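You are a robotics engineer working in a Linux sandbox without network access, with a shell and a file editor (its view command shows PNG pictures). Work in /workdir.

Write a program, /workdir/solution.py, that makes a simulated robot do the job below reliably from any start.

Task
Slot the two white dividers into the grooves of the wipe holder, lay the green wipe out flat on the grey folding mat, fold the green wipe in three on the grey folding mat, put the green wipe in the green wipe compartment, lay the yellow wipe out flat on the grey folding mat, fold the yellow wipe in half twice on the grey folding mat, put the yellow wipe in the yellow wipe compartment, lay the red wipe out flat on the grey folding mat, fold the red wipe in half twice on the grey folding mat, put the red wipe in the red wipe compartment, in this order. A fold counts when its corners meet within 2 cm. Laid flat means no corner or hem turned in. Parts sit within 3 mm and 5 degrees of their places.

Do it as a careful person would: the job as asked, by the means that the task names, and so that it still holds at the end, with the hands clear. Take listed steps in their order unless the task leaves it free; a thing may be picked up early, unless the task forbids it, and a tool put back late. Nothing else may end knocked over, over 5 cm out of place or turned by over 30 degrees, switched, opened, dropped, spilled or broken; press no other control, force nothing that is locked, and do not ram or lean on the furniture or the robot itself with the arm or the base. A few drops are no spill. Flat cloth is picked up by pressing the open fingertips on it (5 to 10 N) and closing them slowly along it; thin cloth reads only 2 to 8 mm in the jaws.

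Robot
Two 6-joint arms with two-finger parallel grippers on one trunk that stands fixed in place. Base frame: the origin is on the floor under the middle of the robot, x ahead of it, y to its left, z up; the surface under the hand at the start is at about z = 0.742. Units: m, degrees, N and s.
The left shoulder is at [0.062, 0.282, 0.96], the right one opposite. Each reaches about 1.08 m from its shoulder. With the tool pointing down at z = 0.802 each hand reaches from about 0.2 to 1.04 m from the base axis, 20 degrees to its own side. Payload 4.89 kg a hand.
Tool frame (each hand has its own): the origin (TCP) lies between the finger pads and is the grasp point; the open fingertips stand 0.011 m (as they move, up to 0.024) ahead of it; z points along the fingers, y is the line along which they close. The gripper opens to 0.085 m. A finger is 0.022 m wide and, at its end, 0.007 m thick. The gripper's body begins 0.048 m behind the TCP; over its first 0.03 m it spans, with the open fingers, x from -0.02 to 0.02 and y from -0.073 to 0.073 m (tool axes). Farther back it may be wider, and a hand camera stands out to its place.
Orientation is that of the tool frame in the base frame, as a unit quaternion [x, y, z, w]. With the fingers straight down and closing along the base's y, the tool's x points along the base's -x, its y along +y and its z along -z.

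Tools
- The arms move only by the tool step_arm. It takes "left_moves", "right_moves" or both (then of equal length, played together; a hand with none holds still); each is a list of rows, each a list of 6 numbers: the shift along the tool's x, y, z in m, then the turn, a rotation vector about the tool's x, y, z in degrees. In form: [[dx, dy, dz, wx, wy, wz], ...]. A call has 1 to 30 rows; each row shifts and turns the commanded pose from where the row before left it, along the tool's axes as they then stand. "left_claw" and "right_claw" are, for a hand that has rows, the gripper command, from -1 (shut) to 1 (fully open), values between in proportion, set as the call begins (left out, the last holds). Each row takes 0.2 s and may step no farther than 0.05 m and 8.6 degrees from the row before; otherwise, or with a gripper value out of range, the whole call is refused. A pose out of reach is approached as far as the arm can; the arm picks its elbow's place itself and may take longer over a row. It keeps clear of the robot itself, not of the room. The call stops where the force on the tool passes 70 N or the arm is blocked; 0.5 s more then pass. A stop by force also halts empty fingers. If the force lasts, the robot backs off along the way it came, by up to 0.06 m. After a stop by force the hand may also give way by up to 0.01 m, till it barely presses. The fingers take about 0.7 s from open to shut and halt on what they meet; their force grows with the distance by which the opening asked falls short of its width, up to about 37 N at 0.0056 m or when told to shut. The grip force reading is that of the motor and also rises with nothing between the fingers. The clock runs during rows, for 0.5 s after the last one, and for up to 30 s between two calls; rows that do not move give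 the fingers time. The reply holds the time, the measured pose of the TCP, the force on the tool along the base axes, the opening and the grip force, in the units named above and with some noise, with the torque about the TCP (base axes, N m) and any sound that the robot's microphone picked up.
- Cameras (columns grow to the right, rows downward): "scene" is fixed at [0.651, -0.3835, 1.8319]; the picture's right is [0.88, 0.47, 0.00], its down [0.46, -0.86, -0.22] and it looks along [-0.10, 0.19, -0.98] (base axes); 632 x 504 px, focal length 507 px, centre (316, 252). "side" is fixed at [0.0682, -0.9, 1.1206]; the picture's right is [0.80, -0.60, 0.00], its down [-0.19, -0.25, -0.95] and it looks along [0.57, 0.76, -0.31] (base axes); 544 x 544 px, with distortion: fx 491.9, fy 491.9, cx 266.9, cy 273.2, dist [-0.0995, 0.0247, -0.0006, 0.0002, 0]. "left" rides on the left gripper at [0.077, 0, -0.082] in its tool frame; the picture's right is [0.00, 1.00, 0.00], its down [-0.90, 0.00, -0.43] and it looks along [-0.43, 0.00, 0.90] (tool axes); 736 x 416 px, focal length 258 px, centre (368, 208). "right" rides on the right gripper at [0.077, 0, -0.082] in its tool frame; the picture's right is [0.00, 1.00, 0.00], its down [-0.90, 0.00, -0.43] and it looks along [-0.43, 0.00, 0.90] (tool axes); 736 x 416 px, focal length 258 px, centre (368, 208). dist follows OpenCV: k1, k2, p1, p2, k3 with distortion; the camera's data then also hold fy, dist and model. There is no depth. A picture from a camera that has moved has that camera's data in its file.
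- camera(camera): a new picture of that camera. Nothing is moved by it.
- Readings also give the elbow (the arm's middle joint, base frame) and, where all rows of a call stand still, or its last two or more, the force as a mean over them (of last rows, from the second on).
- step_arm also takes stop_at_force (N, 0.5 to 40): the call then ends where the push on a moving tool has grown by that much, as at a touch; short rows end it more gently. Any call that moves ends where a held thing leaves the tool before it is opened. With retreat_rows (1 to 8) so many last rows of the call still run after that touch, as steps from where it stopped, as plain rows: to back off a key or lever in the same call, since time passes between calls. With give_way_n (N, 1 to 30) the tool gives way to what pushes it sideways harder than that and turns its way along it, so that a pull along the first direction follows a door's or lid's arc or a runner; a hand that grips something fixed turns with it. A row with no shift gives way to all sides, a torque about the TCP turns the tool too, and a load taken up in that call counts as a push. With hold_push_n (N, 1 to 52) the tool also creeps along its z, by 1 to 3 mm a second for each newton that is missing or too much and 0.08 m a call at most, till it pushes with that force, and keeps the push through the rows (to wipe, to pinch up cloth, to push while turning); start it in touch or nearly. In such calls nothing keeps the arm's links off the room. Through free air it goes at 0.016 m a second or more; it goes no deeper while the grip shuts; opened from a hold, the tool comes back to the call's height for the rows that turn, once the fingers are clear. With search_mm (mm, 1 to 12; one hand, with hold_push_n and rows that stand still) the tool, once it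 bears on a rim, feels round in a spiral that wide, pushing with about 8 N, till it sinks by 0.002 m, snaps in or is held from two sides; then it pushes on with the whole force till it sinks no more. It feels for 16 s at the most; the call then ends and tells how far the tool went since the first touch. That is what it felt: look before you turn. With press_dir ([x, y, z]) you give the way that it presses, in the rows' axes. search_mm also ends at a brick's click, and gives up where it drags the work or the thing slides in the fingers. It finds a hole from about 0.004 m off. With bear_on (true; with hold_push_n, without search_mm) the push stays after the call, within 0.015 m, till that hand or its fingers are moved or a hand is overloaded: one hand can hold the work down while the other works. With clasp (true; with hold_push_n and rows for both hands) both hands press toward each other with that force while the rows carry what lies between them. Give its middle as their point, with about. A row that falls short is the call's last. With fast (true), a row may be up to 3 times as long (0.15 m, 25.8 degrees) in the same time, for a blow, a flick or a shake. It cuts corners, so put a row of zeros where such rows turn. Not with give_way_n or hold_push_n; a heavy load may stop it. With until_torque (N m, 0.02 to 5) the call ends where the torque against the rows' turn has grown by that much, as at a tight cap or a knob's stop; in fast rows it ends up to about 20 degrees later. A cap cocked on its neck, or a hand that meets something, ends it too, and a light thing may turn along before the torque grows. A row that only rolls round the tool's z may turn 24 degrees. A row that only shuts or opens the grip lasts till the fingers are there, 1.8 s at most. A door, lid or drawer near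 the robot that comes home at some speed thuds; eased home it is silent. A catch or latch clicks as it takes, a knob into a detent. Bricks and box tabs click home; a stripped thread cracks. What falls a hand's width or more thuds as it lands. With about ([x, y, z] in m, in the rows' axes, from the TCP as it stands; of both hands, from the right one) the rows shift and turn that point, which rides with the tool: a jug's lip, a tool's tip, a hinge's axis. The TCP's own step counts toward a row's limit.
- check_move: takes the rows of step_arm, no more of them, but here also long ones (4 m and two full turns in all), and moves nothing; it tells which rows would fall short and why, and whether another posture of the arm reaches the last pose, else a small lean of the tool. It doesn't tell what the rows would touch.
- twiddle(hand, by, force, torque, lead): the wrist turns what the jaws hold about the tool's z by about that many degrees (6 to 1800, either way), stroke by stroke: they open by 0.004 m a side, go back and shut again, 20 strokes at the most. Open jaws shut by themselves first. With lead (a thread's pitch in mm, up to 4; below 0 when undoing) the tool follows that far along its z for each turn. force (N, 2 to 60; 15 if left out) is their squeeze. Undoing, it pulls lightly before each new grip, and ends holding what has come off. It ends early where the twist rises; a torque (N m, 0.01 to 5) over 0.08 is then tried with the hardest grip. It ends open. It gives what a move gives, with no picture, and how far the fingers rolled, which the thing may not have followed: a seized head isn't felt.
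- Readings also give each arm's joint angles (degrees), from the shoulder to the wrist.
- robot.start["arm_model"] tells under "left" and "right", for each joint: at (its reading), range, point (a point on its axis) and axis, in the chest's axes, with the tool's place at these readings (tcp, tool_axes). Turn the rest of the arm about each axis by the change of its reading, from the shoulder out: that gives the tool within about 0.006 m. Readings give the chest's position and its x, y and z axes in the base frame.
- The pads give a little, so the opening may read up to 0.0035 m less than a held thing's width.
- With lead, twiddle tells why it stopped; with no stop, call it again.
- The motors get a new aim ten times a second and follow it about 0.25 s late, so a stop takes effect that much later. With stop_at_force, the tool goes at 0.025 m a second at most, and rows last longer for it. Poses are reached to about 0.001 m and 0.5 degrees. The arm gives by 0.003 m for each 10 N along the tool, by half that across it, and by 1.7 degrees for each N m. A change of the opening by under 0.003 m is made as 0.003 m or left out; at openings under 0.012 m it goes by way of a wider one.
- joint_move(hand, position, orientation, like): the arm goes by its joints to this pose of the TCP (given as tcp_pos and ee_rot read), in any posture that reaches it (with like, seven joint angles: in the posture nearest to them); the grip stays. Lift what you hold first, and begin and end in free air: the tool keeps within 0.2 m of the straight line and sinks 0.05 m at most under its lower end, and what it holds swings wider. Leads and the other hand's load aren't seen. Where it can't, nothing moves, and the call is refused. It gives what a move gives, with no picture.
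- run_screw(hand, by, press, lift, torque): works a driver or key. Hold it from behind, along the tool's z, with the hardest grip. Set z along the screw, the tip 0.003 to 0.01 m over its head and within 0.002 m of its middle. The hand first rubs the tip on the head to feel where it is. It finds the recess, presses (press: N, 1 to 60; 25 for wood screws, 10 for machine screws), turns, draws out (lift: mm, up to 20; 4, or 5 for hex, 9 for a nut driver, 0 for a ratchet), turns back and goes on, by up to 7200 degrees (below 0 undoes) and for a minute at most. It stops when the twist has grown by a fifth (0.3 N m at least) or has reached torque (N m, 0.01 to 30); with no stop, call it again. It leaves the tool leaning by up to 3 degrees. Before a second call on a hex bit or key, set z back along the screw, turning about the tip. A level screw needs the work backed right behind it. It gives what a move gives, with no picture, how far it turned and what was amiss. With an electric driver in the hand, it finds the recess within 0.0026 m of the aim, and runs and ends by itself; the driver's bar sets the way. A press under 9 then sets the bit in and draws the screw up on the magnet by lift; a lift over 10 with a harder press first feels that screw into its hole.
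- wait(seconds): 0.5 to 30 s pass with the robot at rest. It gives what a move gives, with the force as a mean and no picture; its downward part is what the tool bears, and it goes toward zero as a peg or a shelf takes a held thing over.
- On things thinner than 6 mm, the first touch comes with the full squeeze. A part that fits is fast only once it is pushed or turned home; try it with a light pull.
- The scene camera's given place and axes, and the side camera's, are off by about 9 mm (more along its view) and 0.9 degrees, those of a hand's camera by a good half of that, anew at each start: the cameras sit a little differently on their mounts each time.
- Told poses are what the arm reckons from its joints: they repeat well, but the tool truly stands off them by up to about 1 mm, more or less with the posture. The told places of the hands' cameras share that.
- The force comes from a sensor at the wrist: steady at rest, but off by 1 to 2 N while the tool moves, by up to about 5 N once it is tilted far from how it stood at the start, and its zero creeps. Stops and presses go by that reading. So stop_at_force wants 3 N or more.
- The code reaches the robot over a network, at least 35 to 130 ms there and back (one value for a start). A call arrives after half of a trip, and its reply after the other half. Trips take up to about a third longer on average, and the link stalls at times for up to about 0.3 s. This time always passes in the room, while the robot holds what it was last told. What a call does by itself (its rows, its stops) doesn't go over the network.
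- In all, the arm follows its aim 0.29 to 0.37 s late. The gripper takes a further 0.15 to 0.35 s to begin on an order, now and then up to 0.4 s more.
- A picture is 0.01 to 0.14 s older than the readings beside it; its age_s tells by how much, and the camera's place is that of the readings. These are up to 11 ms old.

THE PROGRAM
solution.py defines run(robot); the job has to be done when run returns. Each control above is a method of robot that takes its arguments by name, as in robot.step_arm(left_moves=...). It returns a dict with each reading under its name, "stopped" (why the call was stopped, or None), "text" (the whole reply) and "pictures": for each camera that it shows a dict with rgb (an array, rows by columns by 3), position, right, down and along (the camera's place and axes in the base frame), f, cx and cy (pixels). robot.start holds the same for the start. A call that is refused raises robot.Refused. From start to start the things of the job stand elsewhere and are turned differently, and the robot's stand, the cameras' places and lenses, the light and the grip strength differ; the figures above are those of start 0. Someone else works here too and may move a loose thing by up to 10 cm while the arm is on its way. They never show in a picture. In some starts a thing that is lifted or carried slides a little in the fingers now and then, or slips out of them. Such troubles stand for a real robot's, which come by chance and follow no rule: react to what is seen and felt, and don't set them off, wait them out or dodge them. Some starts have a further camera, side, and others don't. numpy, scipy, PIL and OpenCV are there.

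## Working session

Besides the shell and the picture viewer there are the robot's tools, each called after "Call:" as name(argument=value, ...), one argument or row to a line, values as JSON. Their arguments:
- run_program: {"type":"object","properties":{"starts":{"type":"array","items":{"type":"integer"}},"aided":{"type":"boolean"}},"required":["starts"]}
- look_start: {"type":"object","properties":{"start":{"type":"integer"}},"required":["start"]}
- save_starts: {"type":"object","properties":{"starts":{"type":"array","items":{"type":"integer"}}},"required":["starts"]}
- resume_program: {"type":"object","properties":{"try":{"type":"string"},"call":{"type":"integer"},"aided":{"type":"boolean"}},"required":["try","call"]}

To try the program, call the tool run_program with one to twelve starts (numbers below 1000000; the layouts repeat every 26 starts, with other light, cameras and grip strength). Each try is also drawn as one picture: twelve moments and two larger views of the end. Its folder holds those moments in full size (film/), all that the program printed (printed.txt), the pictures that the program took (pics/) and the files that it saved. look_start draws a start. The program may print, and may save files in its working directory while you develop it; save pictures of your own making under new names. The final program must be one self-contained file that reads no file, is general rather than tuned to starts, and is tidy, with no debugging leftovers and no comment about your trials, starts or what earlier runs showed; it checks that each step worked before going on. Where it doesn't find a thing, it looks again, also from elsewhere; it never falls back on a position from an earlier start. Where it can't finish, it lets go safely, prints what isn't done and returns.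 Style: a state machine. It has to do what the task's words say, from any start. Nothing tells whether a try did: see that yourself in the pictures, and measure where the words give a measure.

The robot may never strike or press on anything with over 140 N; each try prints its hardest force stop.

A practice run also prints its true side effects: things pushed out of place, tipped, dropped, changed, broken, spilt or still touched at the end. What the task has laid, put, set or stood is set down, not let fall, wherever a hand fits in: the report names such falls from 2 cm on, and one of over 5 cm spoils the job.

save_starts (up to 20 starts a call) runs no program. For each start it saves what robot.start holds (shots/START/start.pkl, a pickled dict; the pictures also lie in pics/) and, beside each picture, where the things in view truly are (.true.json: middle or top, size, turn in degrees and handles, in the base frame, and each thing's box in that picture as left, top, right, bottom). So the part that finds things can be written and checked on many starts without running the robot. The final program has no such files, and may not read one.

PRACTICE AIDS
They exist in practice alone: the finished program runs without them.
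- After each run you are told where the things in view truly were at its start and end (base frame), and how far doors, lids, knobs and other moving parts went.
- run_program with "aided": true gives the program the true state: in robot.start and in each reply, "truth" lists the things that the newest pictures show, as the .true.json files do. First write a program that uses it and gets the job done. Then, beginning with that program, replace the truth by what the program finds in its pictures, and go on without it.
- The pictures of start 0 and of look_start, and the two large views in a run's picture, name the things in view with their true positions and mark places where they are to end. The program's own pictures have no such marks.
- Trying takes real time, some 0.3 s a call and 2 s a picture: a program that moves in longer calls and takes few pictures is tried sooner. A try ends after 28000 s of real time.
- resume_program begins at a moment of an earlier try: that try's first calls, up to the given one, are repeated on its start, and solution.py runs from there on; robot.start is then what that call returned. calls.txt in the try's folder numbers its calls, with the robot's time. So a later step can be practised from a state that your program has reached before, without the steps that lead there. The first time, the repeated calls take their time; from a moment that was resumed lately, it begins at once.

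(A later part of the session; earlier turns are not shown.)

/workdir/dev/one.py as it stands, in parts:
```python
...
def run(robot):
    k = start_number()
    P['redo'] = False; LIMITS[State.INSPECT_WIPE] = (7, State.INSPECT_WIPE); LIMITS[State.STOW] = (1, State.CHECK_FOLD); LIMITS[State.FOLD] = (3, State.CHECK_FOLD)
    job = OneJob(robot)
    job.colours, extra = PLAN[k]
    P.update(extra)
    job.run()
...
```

View /workdir/tmp/v.png

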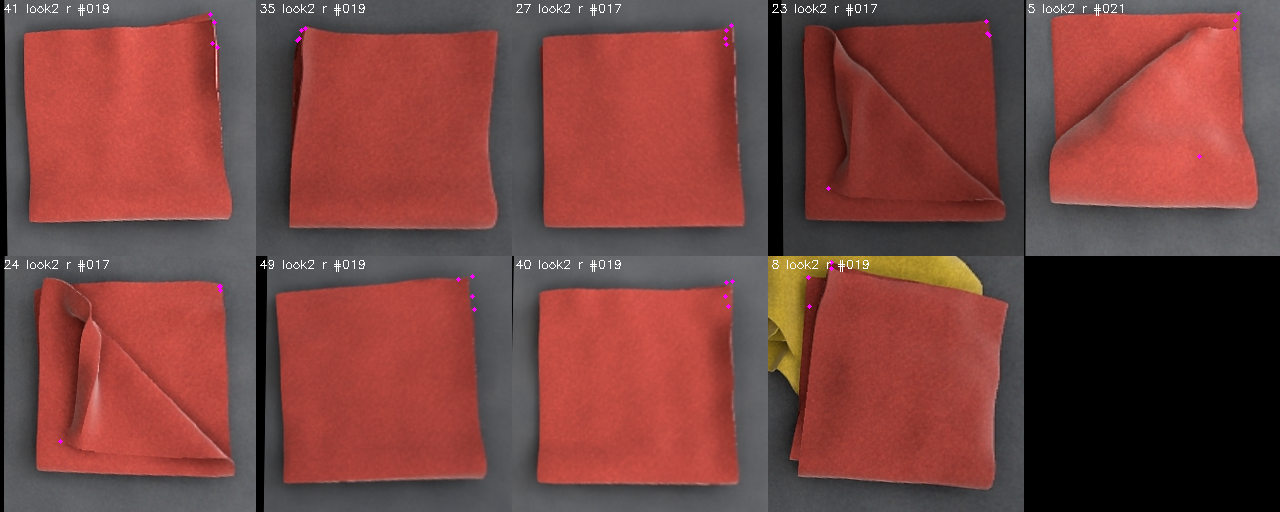

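```bash
cd /workdir && for k in 9 19 48 8; do echo == $k; grep -E "STATE|SHEET|FAILED|width|PINCH" runs/118_start$k/log.txt | sed 's/^\[ *[0-9]*\] *//; s/\[.red.\]//; s/STATE //; s/\. / /g; s/  */ /g; s/INSPECT_WIPE//' | tr '\n' ';' | sed 's/; [0-9]*;SHEET/\nSHEET/g' | cut -c1-200; echo; done; sed -n 75,199p src/i_flat.py
```

```text
== 9
SURVEY 0
SHEET [196 177 162 132.] miss [ 9 -5 12 6.] dent [19 5 3 9.] 20 False;DRAW_OUT 17;PINCH [('l', 2, 0, 0.0036)]
SHEET [242 190 146 383.] miss [14 10 23 38.] dent [ 4 16 17 8.] 22 False;SPREAD 45;PINCH [('l', 1, 0, 0.0052), ('r', 1, 0, 0.0032)];width 0.229
SHEET [283 253 273 290.] miss [ 6 4 2 23.] dent [1 0 3 5.] 19 True;SPREAD 77;PINCH [('l', 1, 0, 0.0027), ('r', 1, 0, 0.0032)];width 0.243
SHEET [282 280 278 277.] miss [13 7 -1 -0.] dent [1 1 2 4.] 3 True;STROKE 115
SHEET [278 278 269 272.] miss [ 8 1 2 12.] dent [1 1 2 1.] 5 False;SPREAD 129;PINCH [('l', 1, 0, 0.0024), ('r', 1, 0, 0.002)];width 0.241
SHEET [284 270 266 285.] miss [ 7 2 -4 13.] dent [1 2 2 1.] 15 True;STROKE 160
SHEET [279 280 273 279.] miss [ 7 1 -0 12.] dent [0 1 2 0.] 2 False;SPREAD 170;PINCH [('l', 1, 0, 0.0032), ('r', 1, 0, 0.0072)];width 0.239;

== 19
SURVEY 0
SHEET [212 178 160 145.] miss [ 3 11 16 22.] dent [15 6 8 12.] 17 False;DRAW_OUT 18;PINCH [('l', 2, 3, 0.0029)]
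SHEET [229 86 231 413.] miss [36 13 7 47.] dent [27 3 13 5.] 5 False;SPREAD 44;PINCH [('l', 1, 14, 0.002), ('r', 1, 14, 0.002)];width 0.171
SHEET [ 13 287 276 375.] miss [ 8 0 11 29.] dent [7 1 5 6.] 96 True;SPREAD 73;PINCH [('l', 1, 19, 0.0), ('r', 1, 19, 0.0023)];FAILED the pinch did not catch the wipe
SHEET [ 15 265 275 370.] miss [ 8 0 8 30.] dent [7 1 3 6.] 115 True;SPREAD 91;PINCH [('l', 1, 6, 0.0036), ('r', 1, 6, 0.0032)];width 0.187
SHEET [255 341 598 224.] miss [ 6 13 59 230.] dent [ 6 11 143 196.] 36 False;SPREAD 120;PINCH [('l', 1, 0, 0.0029), ('r', 1, 0, 0.0036)];width 0.234
SHEET [274 267 278 282.] miss [ 7 3 1 13.] dent [7 2 1 1.] 23 True;STROKE 155
SHEET [279 269 280 285.] miss [ 6 3 1 13.] dent [7 1 1 1.] 10 True;SPREAD 164;PINCH [('l', 1, 0, 0.0023), ('r', 1, 0, 0.0032)];width 0.251;

== 48
SURVEY 0
SHEET [133 224 151 170.] miss [16 7 20 1.] dent [ 6 15 10 4.] 17 False;DRAW_OUT 14;PINCH [('l', 2, 0, 0.0025)]
SHEET [166 265 133 228.] miss [37 36 7 32.] dent [28 12 26 12.] 113 True;SPREAD 40;PINCH [('l', 1, 28, 0.0031), ('r', 1, 28, 0.0065)];width 0.192
SHEET [246 248 231 274.] miss [7 4 0 7.] dent [1 1 8 3.] 12 False;SPREAD 81;PINCH [('l', 1, 5, 0.0031), ('r', 1, 5, 0.0037)];width 0.205
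SHEET [246 278 242 273.] miss [2 3 4 1.] dent [2 2 2 0.] 5 True;SPREAD 110;PINCH [('l', 1, 4, 0.0031), ('r', 1, 4, 0.0053)];width 0.215
SHEET [276 248 277 254.] miss [ 4 -1 0 2.] dent [1 1 1 1.] 12 True;SPREAD 137;PINCH [('l', 1, 2, 0.0025), ('r', 1, 2, 0.0105)];width 0.23
SHEET [249 276 256 275.] miss [ 4 1 1 -2.] dent [1 1 2 0.] 12 True;SPREAD 168;PINCH [('l', 1, 4, 0.0025), ('r', 1, 4, 0.0053)];width 0.213
SHEET [253 253 247 271.] miss [ 5 2 -4 7.] dent [1 1 5 3.] 3 True;DRAW_OUT 195;PINCH [('r', 0, 0, 0.0015)];

== 8
SURVEY 0
SHEET [139 198 191 151.] miss [18 -3 24 4.] dent [ 5 15 12 7.] 38 False;DRAW_OUT 15;PINCH [('l', 2, 0, 0.0032)]
SHEET [141 292 205 270.] miss [ 5 1 15 9.] dent [0 1 4 2.] 48 False;SPREAD 42;PINCH [('l', 1, 0, 0.0032), ('r', 1, 0, 0.0044)];width 0.245
SHEET [279 270 291 177.] miss [2 1 4 1.] dent [1 1 1 1.] 52 True;SPREAD 70;PINCH [('l', 1, 0, 0.0036), ('r', 1, 0, 0.0023)];width 0.244
SHEET [273 272 277 271.] miss [ 5 2 -1 5.] dent [1 1 2 1.] 13 True;FOLD 104;PINCH [('l', 'R', 0, 0.004), ('r', 'R', 0, 0.0023)];CHECK_FOLD 133;FOLD 136;PINCH face 0.0023 0.0023;CHECK_FOLD 155;STOW 158

        grips[h] = Grip(hold.point, hold.inward, facing + wrap(heading(hold.along) - facing, 180), lean=lean)
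    return np.interp(abs(line), (55, 95, 112, 115), (1.0, 0.6, 0.5, 0.0)) * (0.8 + 0.1 * turned_over), grips


def spreading_choices(shape):
    """Pairs of holds by which the wipe may be spread, each with a score."""
    corners = [c for c in shape.corners() if squareness(c) > 0.15]
    for k, a in enumerate(corners):
        for b in corners[:k]:
            way, apart = unit(b.point - a.point), dist(a.point, b.point)
            if apart < WIPE_SIDE + 0.025:
                sides = [int(np.argmax([edge @ w for edge in c.edges])) for c, w in ((a, way), (b, -way))]
                facing = min(a.edges[sides[0]] @ way, -b.edges[sides[1]] @ way)
                score = squareness(a) * squareness(b) * np.interp(facing, (-0.3, 0.9), (0.4, 1.0))
                yield score * (1.0 if sides[0] != sides[1] else 0.7), corner_hold(a, sides[0]), corner_hold(b, sides[1])
        for side, length in enumerate(a.lengths):
            length = min(length, WIPE_SIDE)
            yield (0.45 * squareness(a) * length / WIPE_SIDE, corner_hold(a, side),
                   corner_hold(a, side, length - 0.025))
        for index in range(0, len(shape.points), 15):
            hold = edge_hold(shape, index)
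            way, apart = unit(hold.point - a.point), dist(hold.point, a.point)
            side = int(np.argmax([edge @ way for edge in a.edges]))
            if apart < WIPE_SIDE and abs(hold.along @ way) > 0.5 and shape.depth(hold.point + BITE * hold.inward) > 0.008:
                yield 0.1 * squareness(a) * apart / WIPE_SIDE, corner_hold(a, side), hold


def hanging_choices(shape):
    """Holds by which one hand may take up the wipe: score, hold and the layers to reckon with."""
    for corner in shape.corners():
        if corner.angle > 60 and corner.blunt < 0.012:
            for side, length in enumerate(corner.lengths):
                yield (0.4 + squareness(corner)) * np.interp(length, (0.0, 0.1), (0.7, 1.0)), corner_hold(corner, side, 0.03), 2
    for index in range(0, len(shape.points), 20):
        hold = edge_hold(shape, index)
        outlying = dist(hold.point, shape.middle) / WIPE_SIDE
        if shape.depth(hold.point + BITE * hold.inward) > 0.008:
            yield 0.4 * outlying, hold, 2
        for depth in (0.04, 0.07):
            middle = hold.point + depth * hold.inward
            if shape.depth(middle) > 0.025:
                for way in (hold.inward, hold.along):
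                    yield 0.1 * outlying / (1 + 20 * depth), Hold(middle - BITE / 2 * way, way, perp(way)), 0


class Flattener:
    """Lays a crumpled wipe out on the mat, by hanging it from one hand or spreading it between two."""

    def __init__(self, cell, cloth, colour):
        self.cell, self.cloth, self.colour = cell, cloth, colour
        self.chance = np.random.default_rng(0)
        self.missed = []        # where pinches failed since the wipe was last lifted
        self.areas = []         # of the outlines from which it was spread

    def is_stuck(self, shape):
        """Spreading does not open a wipe whose layers come up together."""
        return len(self.areas) >= 3 and max(*self.areas[-2:], shape.area) < 1.1 * self.areas[-3]

    def placed(self, hand, grip):
        """The grip, set on the ground under it; None where the hand does not fit or reach."""
        holder, middle = self.cell.holder, grip.edge + 0.4 * BITE * grip.inward
        across = Frame(middle, heading(grip.inward))
        hand_corners = holder.local(across.place(rectangle((0.0, 0.0), (0.052, 0.024))))
        if self.cell.mat.local(across.place(rectangle((0.0, 0.0), (0.027, 0.011))))[:, 0].min() < -MAT_HALF[0] - 0.018:
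            return None
        if (np.abs(hand_corners - KEEP_OUT_MIDDLE) - KEEP_OUT_HALF).max(axis=1).min() > 0.0:
            return self.cloth.fitted(hand, grip)
        for colour, half in COMPARTMENT_HALF.items():
            if np.all(np.abs(hand_corners - LABELS[colour]) < half):
                return self.cloth.fitted(hand, replace(grip, ground=FLOOR_Z))
        return None

    def best(self, choices):
        """The best choice of grips that the hands can make; chance keeps it from going round in circles."""
        def worth(choice):
            score, grips = choice
            misses = sum(dist(grip.edge, place) < 0.025 for grip in grips.values() for place in self.missed)
            return score * self.chance.uniform(0.85, 1.15) * 0.4 ** misses

        for score, grips in sorted(choices, key=worth, reverse=True):
            grips = {h: self.placed(h, grip) for h, grip in grips.items()}
            if all(grips.values()) and not self.cell.arms.would_meet({h: g.pose(g.opening) for h, g in grips.items()}):
                log('CHOICE', round(score, 2), [(h[0], self.cell.mat.local(g.edge).round(3), round(g.yaw), g.layers) for h, g in grips.items()])  #DBG
                return grips
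        return None

    def take(self, grips, shape):
        self.missed += [grip.edge for grip in grips.values()]
        self.cloth.pinch(grips, self.colour, shape)
        self.missed = []

    def spreading_grips(self, shape):
        mat, choices = self.cell.mat, []
        for score, first, second in spreading_choices(shape):
            for worth, grips in (pair_grips(first, second, mat), pair_grips(second, first, mat)):
                if worth > 0 and dist(first.point, second.point) > 0.11:
                    choices.append((score * worth, grips))
        return self.best(choices)

    def spread(self, shape, grips):
        self.take(grips, shape)
        self.areas.append(shape.area)
        self.cloth.spread()

    def draw_out(self, shape):
        choices, top_layer_only = [], self.is_stuck(shape)
        for score, hold, layers in hanging_choices(shape):
            for hand in HANDS:
                azimuth = heading(hold.point - self.cell.arms.shoulder[hand][:2])
                grip = Grip(hold.point, hold.inward, azimuth + wrap(heading(hold.along) - azimuth, 180), layers)
                weight = 1.0 if SIDE[hand] * (self.cell.mat.local(hold.point)[1] + 0.1) > 0 else 0.3
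                choices.append((score * weight * (0.01 if top_layer_only and layers else 1.0), {hand: grip}))
        grips = self.best(choices)
        if grips is None:
            raise StepFailed("no hand can get at the wipe")
        self.take(grips, shape)
        self.areas = []
        self.cloth.draw_out(*grips)

    def stroke_corners(self, sheet):
        for corner, missing in zip(sheet.corners, sheet.missing):
            if missing > 0.007:
                way = unit(corner - sheet.middle)
                hand = "left" if self.cell.mat.local(corner)[1] > 0 else "right"
                self.cloth.stroke(hand, corner - (2 * missing + 0.035) * way, corner + 0.008 * way)
```

```bash
cd /workdir && wc -l src/*.py && cat src/dbg.py && cat src/a_head.py && cat src/b_motion.py
```

```text
   53 src/a_head.py
  183 src/b_motion.py
  113 src/c_camera.py
  161 src/d_survey.py
   73 src/dbg.py
  115 src/e_cell.py
  164 src/f_dividers.py
  133 src/g_shape.py
  211 src/h_cloth.py
  199 src/i_flat.py
  320 src/j_fold.py
  181 src/k_job.py
 1906 total

import time, pickle, os, sys, json  #DBG
np.set_printoptions(precision=4, suppress=True, linewidth=200)
T0 = time.time()
def log(*a):
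    with open('log.txt', 'a') as f: print(f'[{time.time()-T0:5.0f}]', *a, file=f)
NCALL = [0]
def dbg_move(arms, part, t_real, t_sim, options):
    L = arms.reading
    for t in L.get('truth') or []:
        if t['name'].endswith('wipe'): TRUTH[t['name']] = t
    s = ' '.join(f"{h[0]} {L[h+'_tcp_pos']} e{1000*dist(L[h+'_tcp_pos'],part[h][-1].pos):.0f} F{L[h+'_force']} o{L[h+'_opening']}" for h in part)
    extra = [l for l in L['text'].split('\n') if not (l.startswith(('t:', 'left_', 'right_', 'chest', 'truth')) or 'joints allow' in l)]
    log(f"  t={L['t']:.1f} ({L['t']-t_sim:.1f}s, real {time.time()-t_real:.1f})", s, options or '', (L['stopped'] or '')[:110], [e[:200] for e in extra if not L['stopped'] or e[:30] not in L['stopped']] or '')
def truth_of(reply, name):
    return [t for t in (reply.get('truth') or []) if t['name'] == name]
def save_img(name, rgb):
    cv2.imwrite(name + '.jpg', np.ascontiguousarray(rgb[..., ::-1]), [cv2.IMWRITE_JPEG_QUALITY, 92])
def save_pkl(name, obj):
    pickle.dump(obj, open(name + '.pkl', 'wb'))
TRUTH = {}
NLOOK = [0]
def dbg_look(cell, view, reply):
    NLOOK[0] += 1
    TRUTH.pop('white divider', None)
    for t in reply.get('truth') or []:
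        if t['name'] == 'white divider': TRUTH.setdefault(t['name'], []).append(t)
        else: TRUTH[t['name']] = t
    pic = dict(view.picture); pic['rgb'] = np.asarray(reply['pictures'][view.name]['rgb'])
    save_pkl(f'look{NLOOK[0]:03d}_{view.name}', {'pic': pic, 'name': view.name, 'error': cell.errors[view.name], 'gains': cell.gains[view.name], 'truth': dict(TRUTH), 'mat': cell.mat and (cell.mat.origin, cell.mat.turn), 'holder': cell.holder and (cell.holder.origin, cell.holder.turn), 't': cell.arms.reading['t']})
    log('look', NLOOK[0], view.name)
def dbg_wipe(cell, colour, tag):
    t = TRUTH.get(colour + ' wipe')
    if t:
        c = np.array(t['own_corners'])
        log('TRUTH', tag, colour, 'open', t['lies_open'], 'top', t['top_z'], 'sides', [round(dist(c[i], c[(i+1) % 4]), 3) for i in range(4)], (c - at(cell.mat.origin, 0.741)).round(3).tolist())
def guarded(f):
    def g(robot):
        try: f(robot)
        except Exception:
            import traceback; log(traceback.format_exc()); print('EXC', traceback.format_exc()[-200:])
    return g
NSNAP = [0]
def snap(robot, hand, crop=True):
    p = np.asarray(robot.camera(camera=hand)['pictures'][hand]['rgb']); NSNAP[0] += 1
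    save_img(f'snap{NSNAP[0]:02d}', p[110:340, 208:528] if crop is True else p[crop] if crop else p)
P = dict(how='end', share=0.5, sbite=0.037, hem=0.018, inn=0.005, up=0.014, bite=-0.006, kplace=0.0, klean=55.0, nlean=45.0, nmid=0.024, syaw=90.0, ply=1.5, place=0.0, hold=0.018, looks=60, redo=True, push3=15.0, gfar=0.005, glean=45, iron_below=35, first=0.004, inside=0.016, roll=24.0, rub=5.0, in_left=0.014, farlean=-0.01, both=0.0, least=0.0034, drag=0.011, scoop=0.010, least4=0.002, lean1=45, snaps=False, ropen=0.045, rpush=7.0, rlast=0.013, rstages=3, film='', gbite=0.037, tents=False)
def start_number():
    try: return int(os.getcwd().split('start')[-1])
    except ValueError: return 0
def dbg_fold(cell, colour, tag):
    t = TRUTH.get(colour + ' wipe')
    if not t: return
    c = 1000 * (np.array(t['own_corners']) - at(cell.mat.origin, 0.741))
    d = c[:, None] - c[None]; d2 = np.linalg.norm(d[..., :2], axis=-1); d3 = np.linalg.norm(d, axis=-1)
    near = (d2 < 45)
    log('TRUE', tag, colour[0], t['lies_open'], ' '.join('%.0f,%.0f,%.0f' % tuple(p) for p in c), 'max2d %.0f 3d %.0f' % (d2[near].max(), d3[near].max()) if near.sum() > 4 else '')
def dbg_hang(cloth, hand, tag):
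    tip = cloth.arms.measured(hand).tip
    for t in cloth.arms.reading.get('truth') or []:
        if t['name'].endswith('wipe') and t['name'][:-5] == P.get('colour'):
            log('HANG', tag, ' '.join('%.0f,%.0f,%.0f' % tuple(p) for p in 1000 * (np.array(t['own_corners']) - tip)))
def dbg_now(cell, colour, tag):
    for t in cell.arms.reading.get('truth') or []:
        if t['name'].endswith('wipe'): TRUTH[t['name']] = t
    dbg_fold(cell, colour, tag)
def dbg_stage(cloth, grips):
    R = cloth.arms.reading
    log('STAGE', ' '.join('%s o%.0f F%.0f T%.2f' % (h[0], 1000 * R[h + '_opening'], R[h + '_force'][2], np.array(R[h + '_torque'])[:2] @ toward(g.yaw)) for h, g in grips.items()))
    for h, g in grips.items():
        if P.get('tents') and isinstance(g, Ridge) and 0.020 < R[h + '_opening'] < 0.039:
            v = cloth.cell.look(h); log('TENT', h, NLOOK[0], round(1000 * R[h + '_opening']), json.dumps([*np.round(g.middle, 4), round(g.yaw, 1), g.lean]))
        if h[0] in P['film']: snap(cloth.cell.robot, h)
"""Slots two dividers into a wipe holder, then flattens, folds and stows three wipes."""
from collections import Counter
from dataclasses import dataclass, replace
from enum import Enum, auto

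import cv2
import numpy as np
from scipy import ndimage
from scipy.optimize import least_squares
from scipy.spatial.transform import Rotation

HANDS = ("left", "right")
SIDE = {"left": 1.0, "right": -1.0}
OTHER = {"left": "right", "right": "left"}
UP = np.array([0.0, 0.0, 1.0])


class StepFailed(Exception):
    """A step did not give the result that it should."""


def unit(v):
    v = np.asarray(v, float)
    return v / max(np.linalg.norm(v), 1e-9)


def dist(a, b):
    return float(np.linalg.norm(np.asarray(a) - np.asarray(b)))


def perp(v):
    return np.array([-v[1], v[0]])


def cross(a, b):
    return a[0] * b[1] - a[1] * b[0]


def heading(v):
    return float(np.degrees(np.arctan2(v[1], v[0])))


def toward(degrees):
    return np.array([np.cos(np.radians(degrees)), np.sin(np.radians(degrees))])


def wrap(degrees, period=360.0):
    return (degrees + period / 2) % period - period / 2


def at(xy, z):
    return np.array([xy[0], xy[1], z], float)


# ---------------------------------------------------------------- arms

FULL_OPENING = 0.085
TIP = 0.024                 # fingertips ahead of the TCP with the jaws nearly shut
FINGER = 0.007              # thickness of a fingertip
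TOOL_LENGTH = 0.242         # wrist centre to TCP
WRIST_LINK = 0.100
WRIST_OFFSET = 0.134        # wrist centre beside the plane of the arm
ARM_SPAN = 0.812            # upper arm and forearm, almost stretched
MOST_ROLL = 172.0           # of the last joint


@dataclass(frozen=True)
class Pose:
    """A TCP pose. The hand camera faces along `yaw`; `lean` is the horizontal
    direction in which the fingers point, its length their angle from the vertical."""
    pos: np.ndarray
    yaw: float = 0.0
    lean: tuple = (0.0, 0.0)

    @property
    def axes(self):
        tilt = Rotation.from_rotvec([self.lean[1], -self.lean[0], 0.0], degrees=True)
        turn = Rotation.from_euler("z", self.yaw, degrees=True)
        return (tilt * turn).as_matrix() @ np.diag([-1.0, 1.0, -1.0])

    @property
    def tip(self):
        return self.pos + TIP * self.axes[:, 2]

    @staticmethod
    def with_tip(tip, yaw=0.0, lean=(0.0, 0.0)):
        pose = Pose(np.asarray(tip, float), yaw, tuple(lean))
        return pose.shifted(-TIP * pose.axes[:, 2])

    @staticmethod
    def from_axes(pos, axes, near_yaw):
        z = axes[:, 2]
        lean = unit(z[:2]) * np.degrees(np.arccos(np.clip(-z[2], -1, 1)))
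        turn = Pose(pos, 0.0, lean).axes.T @ axes
        yaw = -np.degrees(np.arctan2(turn[1, 0], turn[0, 0]))
        return Pose(np.array(pos, float), near_yaw + wrap(yaw - near_yaw), tuple(lean))

    def shifted(self, by):
        return replace(self, pos=self.pos + np.asarray(by, float))

    def raised(self, by):
        return self.shifted(by * UP)

    def at_height(self, z):
        return replace(self, pos=at(self.pos, z))

    def blend(self, other, t):
        lean = (1 - t) * np.asarray(self.lean) + t * np.asarray(other.lean)
        return Pose((1 - t) * self.pos + t * other.pos, (1 - t) * self.yaw + t * other.yaw, tuple(lean))

    def angle_to(self, other):
        halves = [self.blend(other, t).axes for t in (0.0, 0.05, 0.95, 1.0)]
        return float(max(20 * np.degrees(Rotation.from_matrix(a.T @ b).magnitude()) for a, b in (halves[:2], halves[2:])))


def eased(poses, rows):
    if rows == 1:
        return poses
    table = np.array([[*p.pos, p.yaw, *p.lean] for p in poses])
    table = np.pad(table, ((rows - 1, rows - 1), (0, 0)), mode="edge")
    means = np.lib.stride_tricks.sliding_window_view(table, rows, axis=0).mean(axis=-1)
    return [Pose(m[:3], m[3], tuple(m[4:])) for m in means]


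def claw_for(opening):
    return float(np.clip(2 * opening / FULL_OPENING - 1, -1, 1))


class Arms:
    """Turns paths of poses into step_arm calls and keeps track of the commanded poses."""

    def __init__(self, robot):
        self.robot = robot
        self.reading = robot.start
        chest = np.array(robot.start["chest position"])
        self.shoulder = {h: chest + robot.start["arm_model"][h]["point"][0] for h in HANDS}
        self.aim = {h: self.measured(h) for h in HANDS}

    def measured(self, hand):
        axes = Rotation.from_quat(self.reading[hand + "_ee_rot"]).as_matrix()
        joints = self.reading[hand + "_joint angles"]
        return Pose.from_axes(self.reading[hand + "_tcp_pos"], axes, SIDE[hand] * (joints[-1] - joints[0]))

    def opening(self, hand):
        return self.reading[hand + "_opening"]

    def force(self, hand):
        return np.array(self.reading.get(hand + "_mean force", self.reading[hand + "_force"]))

    def posture(self, hand, pose):
        """The distance from the shoulder to the end of the forearm, and the angle of the last joint."""
        x, _, z = pose.axes.T
        centre = pose.pos - TOOL_LENGTH * z
        out = (centre - self.shoulder[hand])[:2]
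        azimuth = heading(out) + SIDE[hand] * np.degrees(np.arcsin(min(1.0, WRIST_OFFSET / np.linalg.norm(out))))
        normal = at(perp(toward(azimuth)), 0.0)
        link = unit(np.cross(z, normal))
        forearm_end = centre - WRIST_LINK * link + SIDE[hand] * WRIST_OFFSET * normal
        roll, upright_roll = np.degrees(np.arctan2(np.cross(link, x) @ z, -link @ x)), pose.yaw - azimuth
        return dist(forearm_end, self.shoulder[hand]), upright_roll + wrap(roll - upright_roll)

    def spare_reach(self, hand, pose):
        """How far the pose is inside the arm's reach (m); below zero it is out of reach."""
        span, roll = self.posture(hand, pose)
        return min(ARM_SPAN - span, span - 0.17, (MOST_ROLL - abs(roll)) / 100)

    def within_reach(self, hand, pose, level=False, spare=0.012):
        """The pose, leaned outward about the fingertips as far as the reach asks for.
        With `level` it leans only about the closing line, so both fingertips stay equally high."""
        out = unit((pose.pos - self.shoulder[hand])[:2])
        if level:
            out = toward(pose.yaw) * np.sign(out @ toward(pose.yaw))
        tries = [Pose.with_tip(pose.tip, pose.yaw, np.asarray(pose.lean) + angle * out) for angle in range(0, 46, 3)]
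        fitting = [p for p in tries if self.spare_reach(hand, p) >= spare]
        return fitting[0] if fitting else max(tries, key=lambda p: self.spare_reach(hand, p))

    def move(self, paths, step=0.048, opening=None, rest=0, ease=1, **options):
        """Leads one or both hands through their poses; returns why it was stopped, or None.
        `ease` spreads each change of speed over so many rows, which keeps a hanging cloth from swinging."""
        paths = {h: [p] if isinstance(p, Pose) else list(p) for h, p in paths.items()}
        turn_step = 24.0 if options.get("fast") else 8.3
        poses = {h: [self.aim[h]] for h in paths}
        for goals in zip(*paths.values()):
            legs = [(h, poses[h][-1], goal) for h, goal in zip(paths, goals)]
            count = max(max(dist(a.pos, b.pos) / step, a.angle_to(b) / turn_step) for _, a, b in legs)
            count = max(1, int(np.ceil(count)))
            for h, a, b in legs:
                poses[h] += [a.blend(b, k / count) for k in range(1, count + 1)]
        for h in paths:
            poses[h] = eased(poses[h], ease) + [poses[h][-1]] * rest
        total = len(next(iter(poses.values()))) - 1
        for first in range(0, total, 30):
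            part = {h: poses[h][first:first + 31] for h in paths}
            call = {h + "_moves": [self._row(a, b) for a, b in zip(p, p[1:])] for h, p in part.items()}
            if opening is not None:
                call.update({h + "_claw": claw_for(opening) for h in paths})
            t_real, t_sim = time.time(), self.reading["t"]  #DBG
            self.reading = self.robot.step_arm(**call, **options)
            dbg_move(self, part, t_real, t_sim, options)  #DBG
            for h in paths:
                self._track(h, part[h][-1], pressing=bool(options.keys() & {"hold_push_n", "stop_at_force"}))
            if self.reading["stopped"]:
                return self.reading["stopped"]
        return None

    def would_meet(self, goals):
        """Whether the arms would be in each other's way with the hands at these poses."""
        if len(goals) < 2:
            return False
        over = {h: self.within_reach(h, goal.raised(0.1)) for h, goal in goals.items()}
        paths = {h: [self.aim[h].blend(over[h], t) for t in (0.0, 0.25, 0.5, 0.75, 1.0)] + [goals[h]] for h in goals}
        reply = self.robot.check_move(**{h + "_moves": [self._row(a, b) for a, b in zip(p, p[1:])] for h, p in paths.items()})
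        log('CHECK', reply['text'][:200])  #DBG
        return "other arm" in reply["text"]

    def grip(self, hands, opening, rest=0, **options):
        return self.move({h: self.aim[h] for h in hands}, opening=opening, rest=rest, **options)

    def wait(self, seconds):
        self.reading = self.robot.wait(seconds=seconds)

    def _track(self, hand, wanted, pressing):
        """Where the arm did not get to its aim, the robot goes on from where the tool stands."""
        actual = self.measured(hand)
        if pressing:
            along = actual.axes[:, 2]
            actual = actual.shifted(0.0003 * max(0.0, -self.force(hand) @ along) * along)
        arrived = dist(actual.pos, wanted.pos) < 0.0012 and actual.angle_to(wanted) < 0.7
        self.aim[hand] = wanted if arrived else actual

    @staticmethod
    def _row(a, b):
        shift = a.axes.T @ (b.pos - a.pos)
        turn = Rotation.from_matrix(a.axes.T @ b.axes).as_rotvec(degrees=True)
        return [round(float(v), 6) for v in (*shift, *turn)]
```

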